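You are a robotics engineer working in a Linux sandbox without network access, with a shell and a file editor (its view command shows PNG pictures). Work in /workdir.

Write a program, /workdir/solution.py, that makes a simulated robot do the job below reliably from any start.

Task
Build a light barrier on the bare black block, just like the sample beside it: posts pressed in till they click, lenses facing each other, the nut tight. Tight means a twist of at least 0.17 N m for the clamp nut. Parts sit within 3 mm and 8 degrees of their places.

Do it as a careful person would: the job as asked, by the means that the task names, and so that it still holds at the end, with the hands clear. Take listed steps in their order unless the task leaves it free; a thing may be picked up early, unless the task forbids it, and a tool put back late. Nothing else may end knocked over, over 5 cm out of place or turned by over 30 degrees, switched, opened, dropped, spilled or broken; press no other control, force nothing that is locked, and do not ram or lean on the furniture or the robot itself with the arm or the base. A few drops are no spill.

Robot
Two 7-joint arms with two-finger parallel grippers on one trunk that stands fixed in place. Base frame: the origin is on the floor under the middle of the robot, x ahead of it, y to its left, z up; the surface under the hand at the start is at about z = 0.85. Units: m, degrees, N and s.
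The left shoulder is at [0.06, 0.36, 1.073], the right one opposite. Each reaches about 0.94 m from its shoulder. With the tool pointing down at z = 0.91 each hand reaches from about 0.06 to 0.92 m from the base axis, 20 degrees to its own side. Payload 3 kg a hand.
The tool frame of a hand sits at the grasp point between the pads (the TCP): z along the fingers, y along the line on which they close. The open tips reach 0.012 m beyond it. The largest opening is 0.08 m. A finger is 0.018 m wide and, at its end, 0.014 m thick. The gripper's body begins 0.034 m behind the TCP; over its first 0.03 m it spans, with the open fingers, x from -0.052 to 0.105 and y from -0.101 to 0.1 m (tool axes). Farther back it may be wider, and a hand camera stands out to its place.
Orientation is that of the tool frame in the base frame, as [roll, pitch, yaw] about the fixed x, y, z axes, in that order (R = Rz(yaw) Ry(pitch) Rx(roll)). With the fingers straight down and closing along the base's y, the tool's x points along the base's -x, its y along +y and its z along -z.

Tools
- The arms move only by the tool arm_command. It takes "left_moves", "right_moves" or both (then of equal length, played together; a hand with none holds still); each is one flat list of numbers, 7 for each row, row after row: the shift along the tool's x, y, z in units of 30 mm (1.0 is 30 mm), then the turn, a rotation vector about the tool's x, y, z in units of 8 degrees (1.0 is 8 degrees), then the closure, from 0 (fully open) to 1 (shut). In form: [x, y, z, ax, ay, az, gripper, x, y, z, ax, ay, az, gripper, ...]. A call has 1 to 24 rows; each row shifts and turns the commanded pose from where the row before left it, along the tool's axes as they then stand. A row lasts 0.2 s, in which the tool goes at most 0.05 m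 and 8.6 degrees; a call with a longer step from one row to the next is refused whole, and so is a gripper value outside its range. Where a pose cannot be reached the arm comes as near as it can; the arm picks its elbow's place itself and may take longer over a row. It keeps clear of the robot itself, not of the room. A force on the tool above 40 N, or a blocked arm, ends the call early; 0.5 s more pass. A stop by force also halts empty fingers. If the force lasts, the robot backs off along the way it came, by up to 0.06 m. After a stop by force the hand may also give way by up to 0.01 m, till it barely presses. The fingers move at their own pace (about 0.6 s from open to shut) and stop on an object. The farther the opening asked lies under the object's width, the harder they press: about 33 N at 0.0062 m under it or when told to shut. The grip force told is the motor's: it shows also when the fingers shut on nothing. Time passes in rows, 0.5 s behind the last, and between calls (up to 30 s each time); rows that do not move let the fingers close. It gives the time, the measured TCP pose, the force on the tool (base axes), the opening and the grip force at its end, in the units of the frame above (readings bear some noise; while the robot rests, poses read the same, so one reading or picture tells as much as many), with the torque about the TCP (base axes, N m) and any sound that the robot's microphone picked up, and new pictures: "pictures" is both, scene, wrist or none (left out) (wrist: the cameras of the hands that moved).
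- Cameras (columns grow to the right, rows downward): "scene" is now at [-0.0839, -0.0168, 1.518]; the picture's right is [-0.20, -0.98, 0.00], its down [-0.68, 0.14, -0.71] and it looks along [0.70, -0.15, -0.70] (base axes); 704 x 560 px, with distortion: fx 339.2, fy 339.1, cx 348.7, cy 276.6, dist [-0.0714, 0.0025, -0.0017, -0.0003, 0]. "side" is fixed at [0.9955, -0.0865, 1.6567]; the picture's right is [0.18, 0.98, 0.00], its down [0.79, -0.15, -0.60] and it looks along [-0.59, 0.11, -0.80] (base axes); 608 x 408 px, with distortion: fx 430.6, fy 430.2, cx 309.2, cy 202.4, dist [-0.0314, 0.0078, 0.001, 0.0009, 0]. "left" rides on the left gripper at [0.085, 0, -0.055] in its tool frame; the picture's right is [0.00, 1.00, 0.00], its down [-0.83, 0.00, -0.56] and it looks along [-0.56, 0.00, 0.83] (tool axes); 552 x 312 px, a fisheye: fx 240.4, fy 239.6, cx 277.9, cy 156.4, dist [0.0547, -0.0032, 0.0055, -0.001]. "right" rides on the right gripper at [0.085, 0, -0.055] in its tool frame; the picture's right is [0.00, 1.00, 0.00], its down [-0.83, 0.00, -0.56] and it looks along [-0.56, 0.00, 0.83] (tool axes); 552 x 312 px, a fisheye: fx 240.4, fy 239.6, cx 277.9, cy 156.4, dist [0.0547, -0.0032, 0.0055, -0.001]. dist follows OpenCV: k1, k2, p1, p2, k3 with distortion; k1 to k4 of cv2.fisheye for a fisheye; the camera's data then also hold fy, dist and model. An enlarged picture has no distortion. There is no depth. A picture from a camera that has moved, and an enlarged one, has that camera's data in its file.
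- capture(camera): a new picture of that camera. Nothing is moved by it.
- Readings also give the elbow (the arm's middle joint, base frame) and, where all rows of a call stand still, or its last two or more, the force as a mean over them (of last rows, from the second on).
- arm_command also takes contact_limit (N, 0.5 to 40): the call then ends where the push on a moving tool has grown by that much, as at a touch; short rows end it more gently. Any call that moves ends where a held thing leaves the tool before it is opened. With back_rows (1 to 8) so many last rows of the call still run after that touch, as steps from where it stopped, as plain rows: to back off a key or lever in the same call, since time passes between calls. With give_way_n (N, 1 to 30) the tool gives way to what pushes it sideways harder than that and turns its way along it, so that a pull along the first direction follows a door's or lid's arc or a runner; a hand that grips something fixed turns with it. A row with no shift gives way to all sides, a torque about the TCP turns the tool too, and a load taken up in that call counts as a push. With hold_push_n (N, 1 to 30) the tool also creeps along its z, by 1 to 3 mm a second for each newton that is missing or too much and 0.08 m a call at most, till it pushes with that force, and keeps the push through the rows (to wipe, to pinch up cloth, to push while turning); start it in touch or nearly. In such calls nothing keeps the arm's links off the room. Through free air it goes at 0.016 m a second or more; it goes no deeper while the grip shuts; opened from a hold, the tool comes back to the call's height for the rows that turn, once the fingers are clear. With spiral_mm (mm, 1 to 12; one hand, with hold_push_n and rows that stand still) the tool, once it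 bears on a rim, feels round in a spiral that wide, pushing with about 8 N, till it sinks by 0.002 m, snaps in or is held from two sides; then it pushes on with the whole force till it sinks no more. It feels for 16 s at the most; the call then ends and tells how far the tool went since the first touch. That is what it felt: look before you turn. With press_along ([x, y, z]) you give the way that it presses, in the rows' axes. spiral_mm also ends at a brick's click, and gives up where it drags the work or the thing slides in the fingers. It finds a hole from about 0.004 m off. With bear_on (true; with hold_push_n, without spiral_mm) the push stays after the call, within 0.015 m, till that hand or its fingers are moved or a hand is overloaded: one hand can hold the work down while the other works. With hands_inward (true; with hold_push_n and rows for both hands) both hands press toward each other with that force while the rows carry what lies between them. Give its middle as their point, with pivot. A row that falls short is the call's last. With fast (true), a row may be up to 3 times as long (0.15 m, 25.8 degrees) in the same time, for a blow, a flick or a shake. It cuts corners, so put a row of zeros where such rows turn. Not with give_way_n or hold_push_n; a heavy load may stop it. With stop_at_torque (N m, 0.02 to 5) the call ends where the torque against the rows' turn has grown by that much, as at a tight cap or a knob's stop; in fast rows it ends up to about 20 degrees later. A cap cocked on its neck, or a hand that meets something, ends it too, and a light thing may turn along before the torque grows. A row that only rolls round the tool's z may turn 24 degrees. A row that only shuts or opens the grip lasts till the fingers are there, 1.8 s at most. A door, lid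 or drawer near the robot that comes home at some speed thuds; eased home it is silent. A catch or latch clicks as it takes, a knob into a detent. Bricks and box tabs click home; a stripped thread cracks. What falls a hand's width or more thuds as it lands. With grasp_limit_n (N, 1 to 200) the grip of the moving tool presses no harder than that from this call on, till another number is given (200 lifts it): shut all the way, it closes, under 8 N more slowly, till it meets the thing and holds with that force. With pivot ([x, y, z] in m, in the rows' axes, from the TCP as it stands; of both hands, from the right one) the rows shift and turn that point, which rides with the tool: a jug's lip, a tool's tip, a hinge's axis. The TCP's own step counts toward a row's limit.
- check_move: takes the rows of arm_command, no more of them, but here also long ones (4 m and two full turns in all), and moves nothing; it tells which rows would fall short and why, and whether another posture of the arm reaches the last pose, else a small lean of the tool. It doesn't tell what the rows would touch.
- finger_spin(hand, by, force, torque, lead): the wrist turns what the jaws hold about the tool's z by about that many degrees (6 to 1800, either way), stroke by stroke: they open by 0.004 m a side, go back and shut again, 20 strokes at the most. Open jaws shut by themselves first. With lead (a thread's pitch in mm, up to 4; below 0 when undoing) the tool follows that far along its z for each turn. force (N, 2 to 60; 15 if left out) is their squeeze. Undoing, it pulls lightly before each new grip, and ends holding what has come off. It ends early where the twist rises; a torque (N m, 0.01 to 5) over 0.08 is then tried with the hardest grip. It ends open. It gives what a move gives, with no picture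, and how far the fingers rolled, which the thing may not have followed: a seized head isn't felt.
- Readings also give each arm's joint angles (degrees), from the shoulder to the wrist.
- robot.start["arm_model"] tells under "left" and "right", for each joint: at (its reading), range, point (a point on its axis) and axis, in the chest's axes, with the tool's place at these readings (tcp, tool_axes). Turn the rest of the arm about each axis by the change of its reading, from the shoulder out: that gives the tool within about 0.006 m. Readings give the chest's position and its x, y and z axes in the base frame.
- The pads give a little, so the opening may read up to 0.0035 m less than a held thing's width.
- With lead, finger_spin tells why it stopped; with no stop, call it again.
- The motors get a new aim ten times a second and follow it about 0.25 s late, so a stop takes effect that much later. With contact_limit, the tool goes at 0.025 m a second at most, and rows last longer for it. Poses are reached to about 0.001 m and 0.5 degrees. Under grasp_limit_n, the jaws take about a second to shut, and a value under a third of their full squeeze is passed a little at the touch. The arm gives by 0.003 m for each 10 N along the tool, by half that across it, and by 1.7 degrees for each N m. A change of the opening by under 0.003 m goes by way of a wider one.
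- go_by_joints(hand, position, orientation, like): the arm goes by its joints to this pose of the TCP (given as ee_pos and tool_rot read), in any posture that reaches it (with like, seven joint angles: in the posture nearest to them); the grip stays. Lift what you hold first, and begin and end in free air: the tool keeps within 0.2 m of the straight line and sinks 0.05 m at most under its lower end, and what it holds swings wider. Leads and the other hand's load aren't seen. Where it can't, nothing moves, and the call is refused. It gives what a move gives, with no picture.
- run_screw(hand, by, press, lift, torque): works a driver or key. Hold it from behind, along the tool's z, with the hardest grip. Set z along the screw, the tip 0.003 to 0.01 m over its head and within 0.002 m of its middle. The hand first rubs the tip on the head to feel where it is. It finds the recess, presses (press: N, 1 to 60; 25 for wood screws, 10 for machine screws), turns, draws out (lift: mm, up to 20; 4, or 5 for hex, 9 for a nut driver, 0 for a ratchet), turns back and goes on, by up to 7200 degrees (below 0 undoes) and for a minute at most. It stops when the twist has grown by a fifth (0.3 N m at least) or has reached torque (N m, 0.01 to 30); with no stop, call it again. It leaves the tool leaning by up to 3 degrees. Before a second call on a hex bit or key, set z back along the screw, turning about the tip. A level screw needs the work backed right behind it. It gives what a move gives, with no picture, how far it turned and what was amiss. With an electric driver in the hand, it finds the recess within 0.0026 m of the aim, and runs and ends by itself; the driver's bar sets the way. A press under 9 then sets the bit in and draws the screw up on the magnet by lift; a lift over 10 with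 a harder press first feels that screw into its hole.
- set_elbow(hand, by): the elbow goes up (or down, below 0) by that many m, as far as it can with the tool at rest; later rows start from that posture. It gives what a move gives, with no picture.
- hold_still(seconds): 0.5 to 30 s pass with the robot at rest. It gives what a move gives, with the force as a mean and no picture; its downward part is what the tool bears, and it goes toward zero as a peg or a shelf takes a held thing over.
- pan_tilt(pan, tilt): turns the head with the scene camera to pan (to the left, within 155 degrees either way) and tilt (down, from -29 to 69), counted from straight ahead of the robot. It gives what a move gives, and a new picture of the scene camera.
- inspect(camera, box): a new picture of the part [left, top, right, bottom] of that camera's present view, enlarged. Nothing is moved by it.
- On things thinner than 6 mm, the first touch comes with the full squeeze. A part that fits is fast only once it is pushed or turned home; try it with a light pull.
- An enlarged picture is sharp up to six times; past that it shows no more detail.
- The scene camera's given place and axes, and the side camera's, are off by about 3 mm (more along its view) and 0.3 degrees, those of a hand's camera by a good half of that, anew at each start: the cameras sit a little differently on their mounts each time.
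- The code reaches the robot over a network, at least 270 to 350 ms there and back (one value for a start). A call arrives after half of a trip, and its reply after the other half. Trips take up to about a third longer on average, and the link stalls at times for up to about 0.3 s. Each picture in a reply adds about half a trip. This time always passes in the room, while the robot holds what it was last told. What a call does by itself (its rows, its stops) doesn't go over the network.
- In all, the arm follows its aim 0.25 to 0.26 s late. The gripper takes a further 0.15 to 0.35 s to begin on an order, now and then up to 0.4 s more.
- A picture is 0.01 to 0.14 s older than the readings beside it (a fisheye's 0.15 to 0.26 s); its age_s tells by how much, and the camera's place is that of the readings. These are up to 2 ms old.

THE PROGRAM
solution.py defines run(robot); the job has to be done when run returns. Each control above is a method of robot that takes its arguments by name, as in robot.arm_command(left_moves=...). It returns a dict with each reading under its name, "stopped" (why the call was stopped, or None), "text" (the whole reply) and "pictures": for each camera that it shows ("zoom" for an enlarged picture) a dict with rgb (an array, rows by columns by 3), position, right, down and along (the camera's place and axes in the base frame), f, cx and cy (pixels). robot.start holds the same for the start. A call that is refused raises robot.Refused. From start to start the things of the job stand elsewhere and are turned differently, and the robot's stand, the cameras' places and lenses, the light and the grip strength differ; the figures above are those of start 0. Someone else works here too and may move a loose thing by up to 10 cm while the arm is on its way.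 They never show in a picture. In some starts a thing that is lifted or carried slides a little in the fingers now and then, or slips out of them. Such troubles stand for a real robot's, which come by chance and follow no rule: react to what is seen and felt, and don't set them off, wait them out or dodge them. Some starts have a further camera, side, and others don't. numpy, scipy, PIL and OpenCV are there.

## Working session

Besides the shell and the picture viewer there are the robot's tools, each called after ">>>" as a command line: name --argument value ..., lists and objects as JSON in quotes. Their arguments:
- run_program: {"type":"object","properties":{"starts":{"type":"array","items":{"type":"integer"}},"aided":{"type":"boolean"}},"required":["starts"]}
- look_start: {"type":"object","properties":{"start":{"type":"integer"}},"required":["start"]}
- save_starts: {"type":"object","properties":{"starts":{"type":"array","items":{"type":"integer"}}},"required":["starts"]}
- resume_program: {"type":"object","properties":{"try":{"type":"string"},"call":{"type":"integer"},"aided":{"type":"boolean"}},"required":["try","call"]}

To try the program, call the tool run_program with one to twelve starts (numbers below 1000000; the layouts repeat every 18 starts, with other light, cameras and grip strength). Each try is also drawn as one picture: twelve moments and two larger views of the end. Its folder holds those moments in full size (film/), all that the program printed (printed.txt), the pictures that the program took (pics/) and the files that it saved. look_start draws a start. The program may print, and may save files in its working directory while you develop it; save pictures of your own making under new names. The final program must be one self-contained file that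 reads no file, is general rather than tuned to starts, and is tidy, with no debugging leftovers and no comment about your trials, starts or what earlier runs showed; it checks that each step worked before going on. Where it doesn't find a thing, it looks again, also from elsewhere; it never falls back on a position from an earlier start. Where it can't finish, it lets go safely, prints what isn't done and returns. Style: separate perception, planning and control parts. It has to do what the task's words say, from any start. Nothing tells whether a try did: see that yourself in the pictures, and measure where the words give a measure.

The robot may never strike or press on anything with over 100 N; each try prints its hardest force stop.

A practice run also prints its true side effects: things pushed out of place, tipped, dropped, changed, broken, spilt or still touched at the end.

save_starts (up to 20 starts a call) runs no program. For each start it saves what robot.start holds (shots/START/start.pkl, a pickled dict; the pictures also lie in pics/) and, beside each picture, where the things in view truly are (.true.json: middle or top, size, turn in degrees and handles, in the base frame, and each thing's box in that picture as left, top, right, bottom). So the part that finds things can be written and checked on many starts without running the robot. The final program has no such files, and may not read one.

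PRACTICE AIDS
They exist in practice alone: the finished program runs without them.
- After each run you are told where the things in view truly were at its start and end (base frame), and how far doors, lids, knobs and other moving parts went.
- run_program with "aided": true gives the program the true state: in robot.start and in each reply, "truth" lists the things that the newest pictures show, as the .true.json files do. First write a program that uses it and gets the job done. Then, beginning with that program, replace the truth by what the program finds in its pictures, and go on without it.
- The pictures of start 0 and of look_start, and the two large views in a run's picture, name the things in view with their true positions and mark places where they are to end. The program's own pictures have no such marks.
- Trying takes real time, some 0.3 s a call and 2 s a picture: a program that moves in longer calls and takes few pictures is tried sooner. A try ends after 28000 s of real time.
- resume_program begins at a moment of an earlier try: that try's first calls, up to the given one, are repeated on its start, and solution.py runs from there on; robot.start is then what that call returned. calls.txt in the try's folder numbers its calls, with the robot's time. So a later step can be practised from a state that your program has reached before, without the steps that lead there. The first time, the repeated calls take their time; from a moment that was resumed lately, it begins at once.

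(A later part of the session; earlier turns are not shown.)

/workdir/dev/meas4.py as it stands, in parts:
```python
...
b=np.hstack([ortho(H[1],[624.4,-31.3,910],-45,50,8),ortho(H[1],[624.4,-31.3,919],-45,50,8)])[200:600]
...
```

```bash
cd /workdir && ls dev shots runs && cat dev/base2.py && cat dev/meas.py
```

```text
dev:
base.py
base2.py
cam0.pkl
ex1.py
ex2.py
ex3.py
ex4.py
meas.py
meas2.py
meas3.py
meas4.py
mont.py
tri.py

runs:
002_start0
003_start0
004_start0
005_start0
006_start0
007_start0
008_start0
009_start0
010_start0
011_start0
012_start0

shots:
0
1
10
11
12
13
14
15
16
17
2
3
4
5
6
7
8
9
import numpy as np, cv2, pickle
from scipy.spatial.transform import Rotation as Rot

def down(yaw):
    return Rot.from_euler('xyz', [180, 0, 180 + yaw], degrees=True).as_matrix()
KNOWN = ('t:', 'left_', 'right_', 'chest', 'head pan', 'left joints', 'right joints')
class Arm:
    def __init__(s, robot, side):
        s.robot, s.side = robot, side
        s.update(robot.start, True)
        s.grip = 1.0 if robot.start[side + '_grasp_force'] > 3 else 1 - s.w / 0.08
        s.grip = min(1, max(0, s.grip))
    def update(s, r, reset=False):
        s.r = r
        s.p = np.array(r[s.side + '_ee_pos'], float)
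        s.R = Rot.from_euler('xyz', r[s.side + '_tool_rot'], degrees=True).as_matrix()
        s.F = np.array(r[s.side + '_ft_force'], float)
        s.T = np.array(r[s.side + '_wrist_torque'], float)
        s.w = r[s.side + '_grip_width']
        s.q = r[s.side + '_joint angles']
        if reset or r['stopped'] or np.linalg.norm(s.p - s.pc) > 0.006:
            s.pc, s.Rc = s.p.copy(), s.R.copy()
        return r
    def say(s, tag):
        r = s.r
        extra = [l[:200] for l in r['text'].split('\n') if not l.startswith(KNOWN)]
        print(f"{tag} t={r['t']} p={np.round(s.p*1e3,1)} rot={r[s.side+'_tool_rot']} F={s.F} T={s.T} w={s.w} g={r[s.side+'_grasp_force']} {extra}")
    def rows(s, p, R, step=0.04, turn=8.0):
        d = np.asarray(p) - s.pc
        rv = Rot.from_matrix(s.Rc.T @ R).as_rotvec()
        n = int(max(1, np.ceil(np.linalg.norm(d) / step), np.ceil(np.degrees(np.linalg.norm(rv)) / turn)))
        out = []
        for i in range(n):
            Ri = s.Rc @ Rot.from_rotvec(rv * i / n).as_matrix()
            out.append(list(Ri.T @ d / n / 0.03) + list(np.degrees(rv) / n / 8) + [s.grip])
        return out
    def cmd(s, rows, **kw):
        for row in rows:
            s.pc = s.pc + s.Rc @ np.array(row[:3]) * 0.03
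            s.Rc = s.Rc @ Rot.from_rotvec(np.array(row[3:6]) * 8, degrees=True).as_matrix()
        r = s.robot.arm_command(**{s.side + '_moves': [float(v) for row in rows for v in row]}, **kw)
        return s.update(r, 'hold_push_n' in kw)
    def move(s, p, R=None, step=0.04, turn=8.0, **kw):
        rows = s.rows(p, s.Rc if R is None else R, step, turn)
        for i in range(0, len(rows), 24):
            r = s.cmd(rows[i:i + 24], **kw)
            if r['stopped']: break
        return r
    def settle(s, p, R, tol=0.0004, n=4):
        for k in range(n):
            e = p - s.p
            if np.linalg.norm(e[:2]) < tol and abs(e[2]) < 2 * tol: break
            s.move(s.pc + e, R)
        print('  settle', k, np.round((s.p - p) * 1e3, 1))
    def jaw(s, w, n=1, **kw):
        s.grip = 1 - w / 0.08
        return s.cmd([[0] * 6 + [s.grip]] * n, **kw)
    def still(s, n, **kw):
        return s.cmd([[0] * 6 + [s.grip]] * n, **kw)
    def zoom(s, P, half):
        M = np.array([[0,1,0],[-.8267,0,-.5626],[-.5626,0,.8267]]).T
        x, y, z = (np.array(P) - s.p - s.R @ [0.085, 0, -0.055]) @ (s.R @ M)
        r = np.hypot(x, y); th = np.arctan2(r, z); td = th * (1 + 0.05 * th * th)
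        u, v = 278 + 240 * td * x / r, 156 + 240 * td * y / r
        return s.robot.inspect(camera=s.side, box=[int(max(0, u - half)), int(max(0, v - half)), int(min(552, u + half)), int(min(312, v + half))])
def truth(r, name):
    for t in r.get('truth', []):
        if name in t['name']: print('   TRUTH', t['name'], t['centre'], t.get('yaw'), t.get('tilt'))
BP = np.array([0.4908, 0.04375, 0.85]); BY = -135.9
def blk(x, y, z): return BP + Rot.from_euler('z', BY, degrees=True).apply(np.array([x, y, z]) / 1e3)
def up(p, z): return np.array([p[0], p[1], z])
def pick(L, p, yaw, w):
    p = np.array(p); R = down(yaw)
    L.grip = 1 - (w + 0.014) / 0.08
    L.move(up(p, 0.99), R); L.move(p + [0, 0, 0.02], R); L.move(p, R, step=0.01); L.settle(p, R)
    L.jaw(0); L.say('gripped')
    L.move(up(p, 0.99), R); L.say('lifted')
def place(L, p, yaw, above, limit=8):
    R = down(yaw)
    L.move(up(p, 0.99), R); L.move(p + [0, 0, above + 0.002], R); L.settle(p + [0, 0, above + 0.002], R)
    L.zoom(L.p + [0, 0, -0.02], 70)
    L.move(L.pc + [0, 0, -above - 0.006], R, step=0.003, contact_limit=limit); L.say('down'); print('   err', np.round((L.p - p) * 1e3, 1))
import pickle, numpy as np, sys, cv2
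sys.path.insert(0,'dev')
from base import *
from scipy.optimize import least_squares
from scipy.ndimage import map_coordinates
logs=[pickle.load(open(f'runs/00{k}_start0/log.pkl','rb')) for k in (3,5)]
def corr(c,x):
    c=dict(c); A=np.stack([c['right'],c['down'],c['along']],1)
    c['position']=c['position']+A@x[:3]; A=A@Rot.from_rotvec(x[3:6]).as_matrix()
    c['right'],c['down'],c['along']=A.T; return c
def rect(cx,cy,a,b,z,sign,n=8,m=0.75):
    P=[];T=[];D=[]
    t=np.linspace(-m,m,n)
    for d in ((1,0),(-1,0),(0,1),(0,-1)):
        for u in t:
            P.append([cx+d[0]*a/2+abs(d[1])*u*a/2,cy+d[1]*b/2+abs(d[0])*u*b/2,z]);T.append([abs(d[1]),abs(d[0]),0]);D.append([-d[0]*sign,-d[1]*sign,0])
    return np.array(P),np.array(T,float),np.array(D,float)
def circ(cx,cy,r,z,sign,n=24):
    a=np.linspace(0,2*np.pi,n,endpoint=False);c,s=np.cos(a),np.sin(a);o=0*a
    return np.stack([cx+r*c,cy+r*s,o+z],1),np.stack([-s,c,o],1),np.stack([-c,-s,o],1)*sign
def cat(*L): return [np.concatenate(x) for x in zip(*L)]
def search(img,uv,nrm,rng,thr):
    s=np.arange(-rng-1,rng+1.01,0.5)
    X=uv[:,None,:]+s[None,:,None]*nrm[:,None,:]
    v=map_coordinates(img,[X[...,1],X[...,0]],order=1,mode='nearest')
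    g=v[:,2:]-v[:,:-2]; i=np.clip(g.argmax(1),1,g.shape[1]-2); k=np.arange(len(i))
    a,b,c=g[k,i-1],g[k,i],g[k,i+1]
    d=s[1:-1][i]+0.5*np.clip(0.5*(a-c)/np.minimum(a-2*b+c,-1e-6),-1,1)
    ok=(b>thr)&(uv>3).all(1)&(uv[:,0]<img.shape[1]-3)&(uv[:,1]<img.shape[0]-3)
    return d,ok
def fit(views,model,par,free,chan,cam=None,ranges=(6,4,3,2,2),thr=12,draw=None):
    x0=np.r_[np.zeros(6) if cam is None else cam,[par[k] for k in free]]
    def world(x,v):
        p=dict(par);p.update(zip(free,x[6:]))
        c=corr(v,x[:6] if cam is None else cam)
        R=Rot.from_euler('z',p['yaw'],degrees=True).as_matrix();o=np.array([p['X'],p['Y'],p['Z']])
        P,T,D=model(p,R.T@(c['position']*1e3-o))
        return c,(P@R.T+o)/1e3,T@R.T,D@R.T
    ims=[cv2.GaussianBlur(chan(v['rgb'].astype(np.float32)),(0,0),0.7) for v in views]
    x=x0
    for rng in ranges:
        M=[]
        for v,im in zip(views,ims):
            c,P,T,D=world(x,v);uv=project(c,P);t=project(c,P+1e-4*T)-uv;t/=np.linalg.norm(t,axis=1)[:,None]
            n=np.stack([-t[:,1],t[:,0]],1);n*=np.sign(((project(c,P+1e-4*D)-uv)*n).sum(1))[:,None]
            d,ok=search(im,uv,n,rng,thr);M.append((uv+d[:,None]*n,n,ok))
        def res(x):
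            r=[]
            for v,(q,n,ok) in zip(views,M):
                c,P,_,_=world(x,v);r.append((((project(c,P)-q)*n).sum(1))[ok])
            return np.r_[np.concatenate(r),x[:3]/0.004,x[3:6]/0.006]
        s=least_squares(res,x,loss='cauchy',f_scale=0.7,x_scale=np.r_[[1e-3]*6,[1]*len(free)]);x=s.x
    print('cam',np.round(x[:3]*1e3,2),np.round(np.degrees(x[3:6]),3),'med',np.median(abs(s.fun)),len(s.fun))
    print({k:round(float(v),2) for k,v in zip(free,x[6:])})
    out=[]
    for v,(q,n,ok) in zip(views,M):
        c,P,_,_=world(x,v);uv=project(c,P);e=((uv-q)*n).sum(1)
        im=v['rgb'].copy()
        for u,o in zip(uv,ok): cv2.circle(im,tuple(np.round(u*16).astype(int)),16,(255,0,255) if o else (0,0,255),-1,cv2.LINE_AA,4)
        out.append(im)
        if ok.sum()>5:
            sh=np.linalg.lstsq(n[ok&(abs(e)<2)],e[ok&(abs(e)<2)],rcond=None)[0]*np.linalg.norm(P.mean(0)-c['position'])/c['f']*1e3
            print('   shift mm',np.round(sh,2),ok.sum(),end=';')
    print()
    if draw: cv2.imwrite(draw,np.hstack(out[:4])[...,::-1])
    p=dict(par);p.update(zip(free,x[6:]));return x[:6],p
grey=lambda a:a.mean(2)
def block(p,eye):
    return cat(rect(p['px'],p['py'],p['pa'],p['pb'],p['pz'],1,12),rect(p['sx'],p['sy'],p['sa'],p['sb'],p['sz'],1),rect(p['rx'],p['sy'],p['sa'],p['sb'],p['sz'],1),
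      circ(p['tx'],p['ty'],p['cr'],p['cz'],1),circ(p['nx'],p['ty'],p['cr'],p['cz'],1))
if __name__=='__main__':
    B=dict(X=491.2,Y=42.6,Z=850,yaw=-135.8,px=-20,py=-17.6,pa=45.2,pb=32.3,pz=34.7,sx=39.2,rx=-39.2,sy=22,sa=18.3,sb=22.5,sz=37.5,tx=16.5,ty=-17.7,nx=42.3,cr=6,cz=46)
    V=[v for l in logs for v in l if v['tag']=='block']
    cam,B=fit(V,block,B,['X','Y','yaw','px','py','pa','pb','pz','sa','sb','sz','tx','ty','nx','cr','cz','sx'],grey,ranges=(8,6,4,3,2,2),draw='pics/a.png')
    pickle.dump((cam,B),open('dev/cam0.pkl','wb'))
```

```bash
cd /workdir && cat dev/meas4.py && cat dev/mont.py && ls shots/0 shots/0/pics && python3 -c "
import pickle
s=pickle.load(open('shots/0/start.pkl','rb'))
for k,v in s.items():
    if k=='pictures':
        for c,p in v.items(): print(c,{a:(b if a!='rgb' else b.shape) for a,b in p.items()})
    else: print(k,v)
"; cat shots/0/pics/*scene.true.json
```

```text
from meas import *
cam=np.r_[-0.0002,-0.0004,-0.002,np.radians([0.1,0.14,-0.2])]
L=logs[0]
def tag(t,ls=(0,)): return [v for k in ls for v in logs[k] if v['tag']==t]
green=lambda a:a[...,1]
def strap(p,e): return cat(circ(p['h1'],0,p['r'],9,-1),circ(p['h2'],0,p['r'],9,-1))
sat=lambda a:(a.max(2)-a.min(2))
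def far(P,T,D,e):
    k=((e-P)*D).sum(1)>0; return P[k],T[k],D[k]
def near(P,T,D,e):
    k=((e-P)*D).sum(1)<0; return P[k],T[k],D[k]
def boxsil(p,e): return cat(far(*rect(0,0,p['a'],p['b'],p['h'],1),e),near(*rect(0,0,p['a'],p['b'],0,1),e))
def boxtop(p,e): return cat(far(*rect(0,0,p['a'],p['b'],p['h'],1),e),near(*rect(0,0,p['a'],p['b'],0,1),e))
print('strap');_,S=fit(tag('clamp strap'),boxsil,dict(X=351.4,Y=42.7,Z=850,yaw=-20,a=63,b=18,h=9),['X','Y','yaw','a','b'],sat,cam,(14,8,4,3,2),5,'pics/m1.png')
S.update(h1=22,h2=-3.5,r=3.8);fit(tag('clamp strap'),strap,S,['h1','h2','r'],green,cam,(8,4,3,2),4,'pics/m2.png')
print('amp');fit(tag('fibre amplifier'),boxsil,dict(X=297.4,Y=95.7,Z=850,yaw=-91,a=40,b=27,h=18),['X','Y','yaw','a','b'],sat,cam,(14,8,4,3,2),5,'pics/m3.png')
print('head');fit(tag('sender head'),boxsil,dict(X=518,Y=-73,Z=850,yaw=-3,a=16,b=16,h=20),['X','Y','yaw','a','b'],sat,cam,(14,8,4,3,2),5,'pics/m4.png')
def nut(p,e): return cat(far(*circ(0,0,p['r'],15,1),e),near(*circ(0,0,p['r'],0,1),e))
print('nut');_,N=fit(tag('clamp nut'),nut,dict(X=453.4,Y=-81.3,Z=850,yaw=0,r=12),['X','Y','r'],sat,cam,(14,8,4,3,2),5)
N['r']=3.2;fit(tag('clamp nut'),lambda p,e:circ(0,0,p['r'],15,-1),N,['X','Y','r'],green,cam,(8,4,3,2),5)
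def ortho(v,o,yaw,half,s=10):
    c=corr(v,cam);g=(np.arange(2*half*s)-half*s)/s;X,Y=np.meshgrid(g,-g)
    R=Rot.from_euler('z',yaw,degrees=True).as_matrix();P=(np.stack([X,Y,0*X],-1).reshape(-1,3)@R.T+o)/1e3
    uv=project(c,P).reshape(X.shape+(2,)).astype(np.float32);im=cv2.remap(v['rgb'],uv[...,0],uv[...,1],cv2.INTER_CUBIC)
    for k in range(0,2*half*s,5*s): im[k,::3]=(255,0,0);im[::3,k]=(255,0,0)
    return im
H=tag('holder')
a=np.hstack([ortho(H[1],[624.4,-31.3,870],-45,50,8),ortho(H[1],[624.4,-31.3,858],-45,50,8)])[200:600]
b=np.hstack([ortho(H[1],[624.4,-31.3,910],-45,50,8),ortho(H[1],[624.4,-31.3,919],-45,50,8)])[200:600]
cv2.imwrite('pics/a.png',np.vstack([a,b])[...,::-1])
import sys
from PIL import Image, ImageDraw
def mont(files,out,cols=3,maxw=2000):
    ims=[Image.open(f).convert('RGB') for f in files]
    w=max(i.width for i in ims);h=max(i.height for i in ims)
    rows=(len(ims)+cols-1)//cols
    W=Image.new('RGB',(w*cols,h*rows))
    for k,i in enumerate(ims):
        W.paste(i,((k%cols)*w,(k//cols)*h))
        ImageDraw.Draw(W).text(((k%cols)*w+3,(k//cols)*h+3),files[k].split('/')[-1],fill=(255,255,0))
    if W.width>maxw: W=W.resize((maxw,int(W.height*maxw/W.width)),Image.LANCZOS)
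    W.save(out)
if __name__=='__main__':
    mont(sys.argv[3:],sys.argv[1],int(sys.argv[2]))
shots/0:
pics
start.pkl

shots/0/pics:
000_left.json
000_left.png
000_left.true.json
000_right.json
000_right.png
000_right.true.json
000_scene.json
000_scene.png
000_scene.true.json
000_side.json
000_side.png
000_side.true.json
stopped None
text t: 0.0
left_ee_pos: [0.6262, 0.2673, 1.1782]
left_tool_rot: [180.0, 0.0, -179.9]
left_ft_force: [-0.2, 0.4, -1.0]
left_wrist_torque: [0.0, -0.01, 0.02]
left_grip_width: 0.0799
left_grasp_force: 0.0
left_joint angles: [5.1, 1.9, 4.3, 100.3, -0.1, 77.7, 9.5]
left_elbow: [0.1516, 0.3458, 1.3846]
right_ee_pos: [0.5862, -0.3002, 1.1169]
right_tool_rot: [180.0, 0.0, -179.9]
right_ft_force: [-0.3, -0.3, -0.3]
right_wrist_torque: [-0.03, 0.01, -0.05]
right_grip_width: 0.0801
right_grasp_force: 0.1
right_joint angles: [5.1, -4.9, 1.3, 117.4, 0.1, 67.5, 6.3]
right_elbow: [0.113, -0.3564, 1.3966]
chest position: [0.0, 0.0, 1.0731]
chest axes: [[1.0, 0.0004, 0.0], [-0.0004, 1.0, 0.0], [0.0, 0.0, 1.0]]
head pan, tilt: [-11.8, 44.4]
t 0.0
left_ee_pos [0.6262, 0.2673, 1.1782]
left_tool_rot [180.0, 0.0, -179.9]
left_ft_force [-0.2, 0.4, -1.0]
left_wrist_torque [0.0, -0.01, 0.02]
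left_grip_width 0.0799
left_grasp_force 0.0
left_joint angles [5.1, 1.9, 4.3, 100.3, -0.1, 77.7, 9.5]
left_elbow [0.1516, 0.3458, 1.3846]
right_ee_pos [0.5862, -0.3002, 1.1169]
right_tool_rot [180.0, 0.0, -179.9]
right_ft_force [-0.3, -0.3, -0.3]
right_wrist_torque [-0.03, 0.01, -0.05]
right_grip_width 0.0801
right_grasp_force 0.1
right_joint angles [5.1, -4.9, 1.3, 117.4, 0.1, 67.5, 6.3]
right_elbow [0.113, -0.3564, 1.3966]
chest position [0.0, 0.0, 1.0731]
chest axes [[1.0, 0.0004, 0.0], [-0.0004, 1.0, 0.0], [0.0, 0.0, 1.0]]
head pan, tilt [-11.8, 44.4]
scene {'position': array([-0.0839, -0.0168,  1.518 ]), 'right': array([-0.2037, -0.979 ,  0.    ]), 'down': array([-0.6846,  0.1424, -0.7149]), 'along': array([ 0.6999, -0.1456, -0.6993]), 'f': 339.2, 'cx': 348.7, 'cy': 276.6, 'fy': 339.1, 'dist': array([-0.0714,  0.0025, -0.0017, -0.0003,  0.    ]), 'model': 'radial', 'age_s': 0.047, 'rgb': (560, 704, 3)}
right {'position': array([ 0.5008, -0.3005,  1.1724]), 'right': array([0.e+00, 1.e+00, 5.e-04]), 'down': array([ 8.267e-01, -2.000e-04,  5.626e-01]), 'along': array([ 5.626e-01,  4.000e-04, -8.267e-01]), 'f': 240.4, 'cx': 277.9, 'cy': 156.4, 'fy': 239.6, 'dist': array([ 0.0547, -0.0032,  0.0055, -0.001 ]), 'model': 'fisheye', 'age_s': 0.183, 'rgb': (312, 552, 3)}
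left {'position': array([0.5416, 0.2657, 1.2329]), 'right': array([-3.e-04,  1.e+00,  5.e-04]), 'down': array([ 0.8267, -0.    ,  0.5626]), 'along': array([ 5.626e-01,  7.000e-04, -8.267e-01]), 'f': 240.4, 'cx': 277.9, 'cy': 156.4, 'fy': 239.6, 'dist': array([ 0.0547, -0.0032,  0.0055, -0.001 ]), 'model': 'fisheye', 'age_s': 0.188, 'rgb': (312, 552, 3)}
side {'position': array([ 0.9955, -0.0865,  1.6567]), 'right': array([0.1829, 0.9831, 0.    ]), 'down': array([ 0.7869, -0.1464, -0.5995]), 'along': array([-0.5894,  0.1096, -0.8004]), 'f': 430.6, 'cx': 309.2, 'cy': 202.4, 'fy': 430.2, 'dist': array([-0.0314,  0.0078,  0.001 ,  0.0009,  0.    ]), 'model': 'radial', 'age_s': 0.056, 'rgb': (408, 608, 3)}
arm_model {'left': {'at': [5.1, 1.93, 4.31, 100.34, -0.15, 77.74, 9.46], 'range': [[-164.0, 164.0], [-99.0, 99.0], [-164.0, 164.0], [6.0, 174.0], [-164.0, 164.0], [-33.0, 179.0], [-209.0, 119.0]], 'point': [[0.06, 0.36, 0.0], [0.06, 0.36, 0.0], [0.0706, 0.3591, 0.3158], [0.1519, 0.3456, 0.3131], [0.5394, 0.2814, 0.3121], [0.5394, 0.2814, 0.3121], [0.6262, 0.267, 0.2051]], 'axis': [[0.0, 0.0, -1.0], [0.0888, 0.996, 0.0], [-0.0335, 0.003, -0.9994], [0.1633, 0.9866, -0.0025], [-0.964, 0.1601, 0.2124], [0.1639, 0.9865, 0.0], [0.0001, 0.0, 1.0]], 'slides': [False, False, False, False, False, False, False], 'tcp': [0.6262, 0.267, 0.1051], 'tool_axes': [[-1.0, -0.0005, 0.0001], [-0.0005, 1.0, 0.0], [-0.0001, 0.0, -1.0]]}, 'right': {'at': [5.15, -4.92, 1.28, 117.43, 0.12, 67.49, 6.34], 'range': [[-164.0, 164.0], [-99.0, 99.0], [-164.0, 164.0], [6.0, 174.0], [-164.0, 164.0], [-33.0, 179.0], [-209.0, 119.0]], 'point': [[0.06, -0.36, 0.0], [0.06, -0.36, 0.0], [0.033, -0.3624, 0.3148], [0.1147, -0.3532, 0.3219], [0.4986, -0.3102, 0.2511], [0.4986, -0.3102, 0.2511], [0.5861, -0.3004, 0.1441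]], 'axis': [[0.0, 0.0, 1.0], [-0.0897, 0.996, 0.0], [-0.0855, -0.0077, 0.9963], [-0.1118, 0.9937, -0.0019], [0.9181, 0.1025, -0.3829], [-0.111, 0.9938, 0.0], [0.0, 0.0, -1.0]], 'slides': [False, False, False, False, False, False, False], 'tcp': [0.5861, -0.3004, 0.0441], 'tool_axes': [[-1.0, -0.0005, 0.0], [-0.0005, 1.0, 0.0], [0.0, 0.0, -1.0]]}}
{"time_s": 0.0, "things": [{"name": "barrier block", "centre": [0.491, 0.044, 0.884], "size": [0.13, 0.08, 0.068], "yaw": -136.0, "tilt": 0, "foot_top_z": [0.85, 0.918], "box": [250, 285, 310, 334]}, {"name": "sender head", "centre": [0.521, -0.072, 0.86], "size": [0.023, 0.016, 0.02], "yaw": -3.0, "tilt": 0, "foot_top_z": [0.85, 0.87], "box": [321, 290, 328, 301]}, {"name": "receiver head", "centre": [0.731, -0.104, 0.86], "size": [0.023, 0.016, 0.02], "yaw": 8.0, "tilt": 0, "foot_top_z": [0.85, 0.87], "box": [321, 240, 327, 250]}, {"name": "fibre amplifier", "centre": [0.297, 0.101, 0.859], "size": [0.049, 0.027, 0.018], "yaw": -91.0, "tilt": 0, "foot_top_z": [0.85, 0.868], "box": [247, 373, 273, 392]}, {"name": "clamp strap", "centre": [0.351, 0.044, 0.854], "size": [0.063, 0.018, 0.009], "yaw": -20.0, "tilt": 0, "foot_top_z": [0.85, 0.859], "box": [277, 345, 292, 371]}, {"name": "acrylic post", "centre": [0.607, -0.013, 0.888], "size": [0.012, 0.016, 0.061], "yaw": -45.0, "tilt": 0, "foot_top_z": [0.858, 0.919], "box": [292, 259, 301, 276]}, {"name": "acrylic post", "centre": [0.641, -0.046, 0.888], "size": [0.012, 0.016, 0.061], "yaw": -45.0, "tilt": 0, "foot_top_z": [0.858, 0.919], "box": [304, 249, 312, 266]}, {"name": "clamp nut", "centre": [0.453, -0.08, 0.857], "size": [0.024, 0.024, 0.015], "yaw": -53.0, "tilt": 0, "foot_top_z": [0.85, 0.865], "box": [326, 308, 336, 318]}, {"name": "controller power switch", "centre":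 [0.664, 0.382, 0.973], "handles": [[0.665, 0.383, 0.978]], "moves": "turns", "axis": [-0.71, 0.71, 0.0], "pivot": [0.661, 0.379, 0.96], "now": 18.0, "shut_open": [-18.0, 18.0]}, {"name": "zero button", "centre": [0.732, 0.308, 0.959], "handles": [[0.732, 0.308, 0.962]], "moves": "slides", "axis": [0.0, 0.0, -1.0], "now": -0.0, "shut_open": [0.0, 0.003]}, {"name": "bulb test button", "centre": [0.778, 0.262, 0.959], "handles": [[0.778, 0.262, 0.962]], "moves": "slides", "axis": [0.0, 0.0, -1.0], "now": -0.0, "shut_open": [0.0, 0.003]}, {"name": "seat cable plug", "centre": [0.665, 0.266, 0.878], "size": [0.016, 0.016, 0.054], "yaw": -45.0, "tilt": 90, "foot_top_z": [0.87, 0.886], "box": [190, 267, 204, 276]}, {"name": "gate cable plug", "centre": [0.618, 0.314, 0.878], "size": [0.016, 0.016, 0.054], "yaw": -45.0, "tilt": 90, "foot_top_z": [0.87, 0.886], "box": [170, 280, 184, 291]}, {"name": "holder cable plug", "centre": [0.713, 0.218, 0.878], "size": [0.016, 0.016, 0.054], "yaw": -45.0, "tilt": 90, "foot_top_z": [0.87, 0.886], "box": [209, 253, 222, 263]}, {"name": "post holder", "centre": [0.624, -0.03, 0.86], "size": [0.09, 0.044, 0.02], "yaw": -45.0, "tilt": 0, "foot_top_z": [0.85, 0.87], "box": [287, 262, 319, 286]}, {"name": "sample barrier", "centre": [0.389, 0.215, 0.9], "size": [0.13, 0.08, 0.1], "yaw": -58.0, "tilt": 0, "foot_top_z": [0.85, 0.95], "box": [168, 312, 243, 386]}]}
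```

View /workdir/shots/0/pics/000_scene.png

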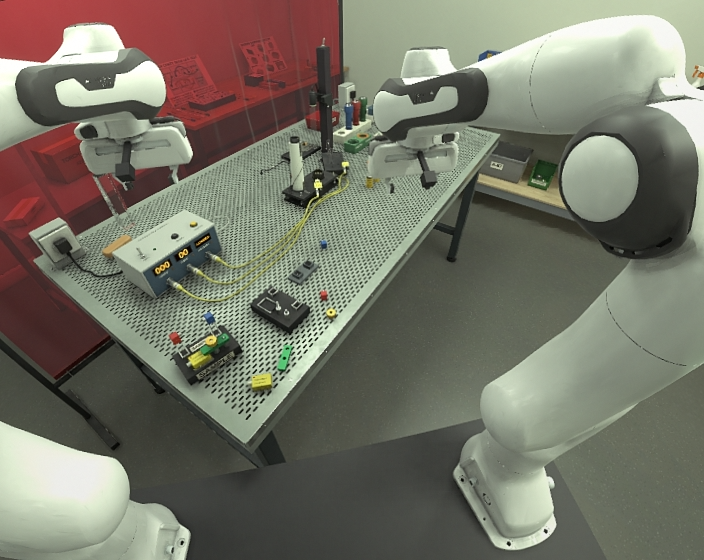

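```bash
cd /workdir && cat dev/base.py | head -40; ls runs/003_start0/pics runs/005_start0/pics | head -100; python3 - <<'E'
import json
for s in range(18):
    T=json.load(open(f'shots/{s}/pics/000_scene.true.json'))['things']
    print(s,' '.join(f"{t['name'].split()[0][:4]}{t['name'].split()[-1][:2]}({int(t['centre'][0]*1e3)},{int(t['centre'][1]*1e3)},{int(t.get('yaw',0))})" for t in T if 'yaw' in t and 'plug' not in t['name']))
E
```

```text
import numpy as np, cv2, pickle
from scipy.spatial.transform import Rotation as Rot

def down(yaw):
    """tool down; yaw = heading (deg) of the tool's -x axis (the way the hand camera looks)"""
    return Rot.from_euler('xyz', [180, 0, 180 + yaw], degrees=True).as_matrix()

class Arm:
    def __init__(s, robot, side):
        s.robot, s.side = robot, side
        s.grip = 0.0
        s.update(robot.start)
    def update(s, r):
        s.r = r
        s.p = np.array(r[s.side + '_ee_pos'], float)
        s.R = Rot.from_euler('xyz', r[s.side + '_tool_rot'], degrees=True).as_matrix()
        s.F = np.array(r[s.side + '_ft_force'], float)
        s.T = np.array(r[s.side + '_wrist_torque'], float)
        s.w = r[s.side + '_grip_width']
        s.q = r[s.side + '_joint angles']
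        return r
    def rows(s, p, R, step=0.04, turn=8.0, p0=None, R0=None):
        p0 = s.p if p0 is None else p0
        R0 = s.R if R0 is None else R0
        d = np.asarray(p) - p0
        rv = Rot.from_matrix(R0.T @ R).as_rotvec()
        n = int(max(1, np.ceil(np.linalg.norm(d) / step), np.ceil(np.degrees(np.linalg.norm(rv)) / turn)))
        out = []
        for i in range(n):
            Ri = R0 @ Rot.from_rotvec(rv * i / n).as_matrix()
            out.append(list(Ri.T @ d / n / 0.03) + list(np.degrees(rv) / n / 8) + [s.grip])
        return out
    def cmd(s, rows, **kw):
        r = s.robot.arm_command(**{s.side + '_moves': [float(v) for row in rows for v in row]}, **kw)
        return s.update(r)
    def move(s, p, R=None, step=0.04, turn=8.0, **kw):
        rows = s.rows(p, s.R if R is None else R, step, turn)
        for i in range(0, len(rows), 24):
            r = s.cmd(rows[i:i + 24], **kw)
            if r['stopped']: break
runs/003_start0/pics:
000_left.json
000_left.png
000_right.json
000_right.png
000_scene.json
000_scene.png
000_side.json
000_side.png
003_left.json
003_left.png
004_zoom.json
004_zoom.png
008_left.json
008_left.png
010_zoom.json
010_zoom.png
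014_left.json
014_left.png
015_zoom.json
015_zoom.png
019_left.json
019_left.png
020_zoom.json
020_zoom.png
025_left.json
025_left.png
026_zoom.json
026_zoom.png
031_left.json
031_left.png
032_zoom.json
032_zoom.png
037_left.json
037_left.png
038_zoom.json
038_zoom.png
043_left.json
043_left.png
044_zoom.json
044_zoom.png
049_left.json
049_left.png
050_zoom.json
050_zoom.png
055_left.json
055_left.png
056_zoom.json
056_zoom.png
061_left.json
061_left.png
062_zoom.json
062_zoom.png
067_left.json
067_left.png
068_zoom.json
068_zoom.png
073_left.json
073_left.png
074_zoom.json
074_zoom.png
079_left.json
079_left.png
080_zoom.json
080_zoom.png
085_left.json
085_left.png
086_zoom.json
086_zoom.png
091_left.json
091_left.png
092_zoom.json
092_zoom.png
097_left.json
097_left.png
098_zoom.json
098_zoom.png

runs/005_start0/pics:
000_left.json
000_left.png
000_right.json
000_right.png
000_scene.json
000_scene.png
000_side.json
000_side.png
003_zoom.json
003_zoom.png
004_zoom.json
004_zoom.png
007_zoom.json
007_zoom.png
008_zoom.json
008_zoom.png
010_zoom.json
010_zoom.png
012_zoom.json
012_zoom.png
015_zoom.json
0 barrbl(491,44,-136) sendhe(521,-72,-3) recehe(731,-104,8) fibram(297,101,-91) clamst(351,44,-20) acrypo(607,-13,-45) acrypo(641,-46,-45) clamnu(453,-80,-53) postho(624,-30,-45) sampba(389,215,-58)
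1 barrbl(512,95,-46) sendhe(372,59,-31) recehe(617,17,53) fibram(391,144,-169) clamst(683,-108,94) acrypo(694,39,-28) acrypo(737,16,-28) clamnu(572,-34,-136) sampba(457,263,-22) postho(715,28,-28)
2 barrbl(496,136,-50) sendhe(403,-27,-175) recehe(441,78,-106) fibram(302,62,132) clamst(471,-40,-140) acrypo(618,68,-50) acrypo(648,31,-50) clamnu(541,28,-124) sampba(363,234,-21) postho(633,50,-50)
3 barrbl(565,80,149) sendhe(731,-115,-90) recehe(667,-194,42) fibram(562,-153,110) clamst(395,31,17) acrypo(601,-43,-46) acrypo(634,-77,-46) clamnu(514,-14,-82) sampba(461,205,-53) postho(617,-60,-46)
4 barrbl(629,42,-43) sendhe(669,-109,103) recehe(633,-71,-102) fibram(554,-23,-58) clamst(777,-146,134) acrypo(761,-62,-45) acrypo(795,-96,-45) clamnu(492,-37,-17) sampba(477,125,-38)
5 barrbl(535,150,-52) sendhe(407,31,-29) recehe(437,74,-18) fibram(324,134,-58) clamst(294,185,36) acrypo(652,49,-21) acrypo(696,32,-21) clamnu(489,-18,-177) postho(674,41,-21) sampba(394,260,-37)
6 barrbl(677,75,-54) sendhe(701,-82,-69) recehe(851,-73,9) fibram(485,-1,111) clamst(659,-143,164) acrypo(735,-38,-48) acrypo(767,-74,-48) clamnu(629,-30,173) sampba(551,49,-45) postho(751,-56,-48)
7 barrbl(703,102,-49) sendhe(855,-48,-126) recehe(801,-157,-99) fibram(581,-73,169) clamst(533,27,-154) acrypo(692,-94,-15) acrypo(739,-106,-15) clamnu(644,33,144) sampba(522,193,-22) postho(715,-100,-15)
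8 barrbl(540,165,-57) sendhe(384,101,102) recehe(416,133,-172) fibram(497,-6,94) clamst(658,-27,-140) acrypo(610,67,-50) acrypo(641,30,-50) clamnu(455,99,-164) postho(626,48,-50) sampba(344,218,-36)
9 barrbl(664,133,-45) sendhe(629,3,-44) recehe(509,102,-103) fibram(513,176,-70) clamst(723,-50,-39) acrypo(738,30,-13) acrypo(785,19,-13) clamnu(574,50,-50) sampba(565,281,-35) postho(761,24,-13)
10 barrbl(573,123,-137) sendhe(805,-103,84) recehe(623,-68,-100) fibram(519,-58,51) clamst(609,6,119) acrypo(738,14,-84) acrypo(743,-34,-84) clamnu(479,37,-29) sampba(463,217,-37) postho(741,-10,-84)
11 barrbl(534,114,139) sendhe(601,25,69) recehe(504,-159,-92) fibram(385,73,153) clamst(282,67,-24) acrypo(622,-63,-50) acrypo(653,-100,-50) clamnu(526,-41,-52) sampba(420,239,-35) postho(637,-81,-50)
12 barrbl(560,132,-52) sendhe(535,-30,-67) recehe(412,201,-161) fibram(429,108,-128) clamst(463,38,148) acrypo(608,-2,-9) acrypo(655,-9,-9) clamnu(496,73,78) postho(631,-6,-9) sampba(470,264,-46)
13 barrbl(550,90,-31) sendhe(433,70,167) recehe(506,-133,156) fibram(388,-28,-119) clamst(312,96,46) acrypo(546,-62,-68) acrypo(563,-106,-68) clamnu(602,-14,-116) postho(554,-84,-68) sampba(384,191,-33)
14 barrbl(607,110,-51) sendhe(504,25,-150) recehe(398,122,-71) fibram(418,60,169) clamst(589,-87,10) acrypo(719,35,-69) acrypo(737,-10,-69) clamnu(538,70,-62) sampba(475,215,-14) postho(728,13,-69)
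15 barrbl(510,142,-38) sendhe(359,62,125) recehe(591,31,-168) fibram(380,3,108) clamst(426,78,-9) acrypo(474,25,-37) acrypo(513,-4,-37) clamnu(453,-53,74) sampba(341,221,-57) postho(493,10,-37)
16 barrbl(563,-30,-146) sendhe(443,-83,180) recehe(552,-160,-110) fibram(436,-12,141) clamst(596,-241,120) acrypo(700,-63,-52) acrypo(730,-101,-52) clamnu(631,-150,-18) sampba(459,104,-58) postho(715,-82,-52)
17 barrbl(663,84,-39) sendhe(570,68,-51) recehe(707,-92,23) fibram(488,62,21) clamst(600,-79,137) acrypo(751,-57,-44) acrypo(786,-91,-44) clamnu(744,11,91) sampba(572,213,-41) postho(768,-74,-44)
```

```bash
cd /workdir && ls runs/003_start0/pics/*zoom.png | wc -l; python3 dev/mont.py pics/a.png 5 $(ls runs/003_start0/pics/*zoom.png | head -20); python3 dev/mont.py pics/b.png 5 $(ls runs/005_start0/pics/*zoom.png | head -20)
```

```text
17
```

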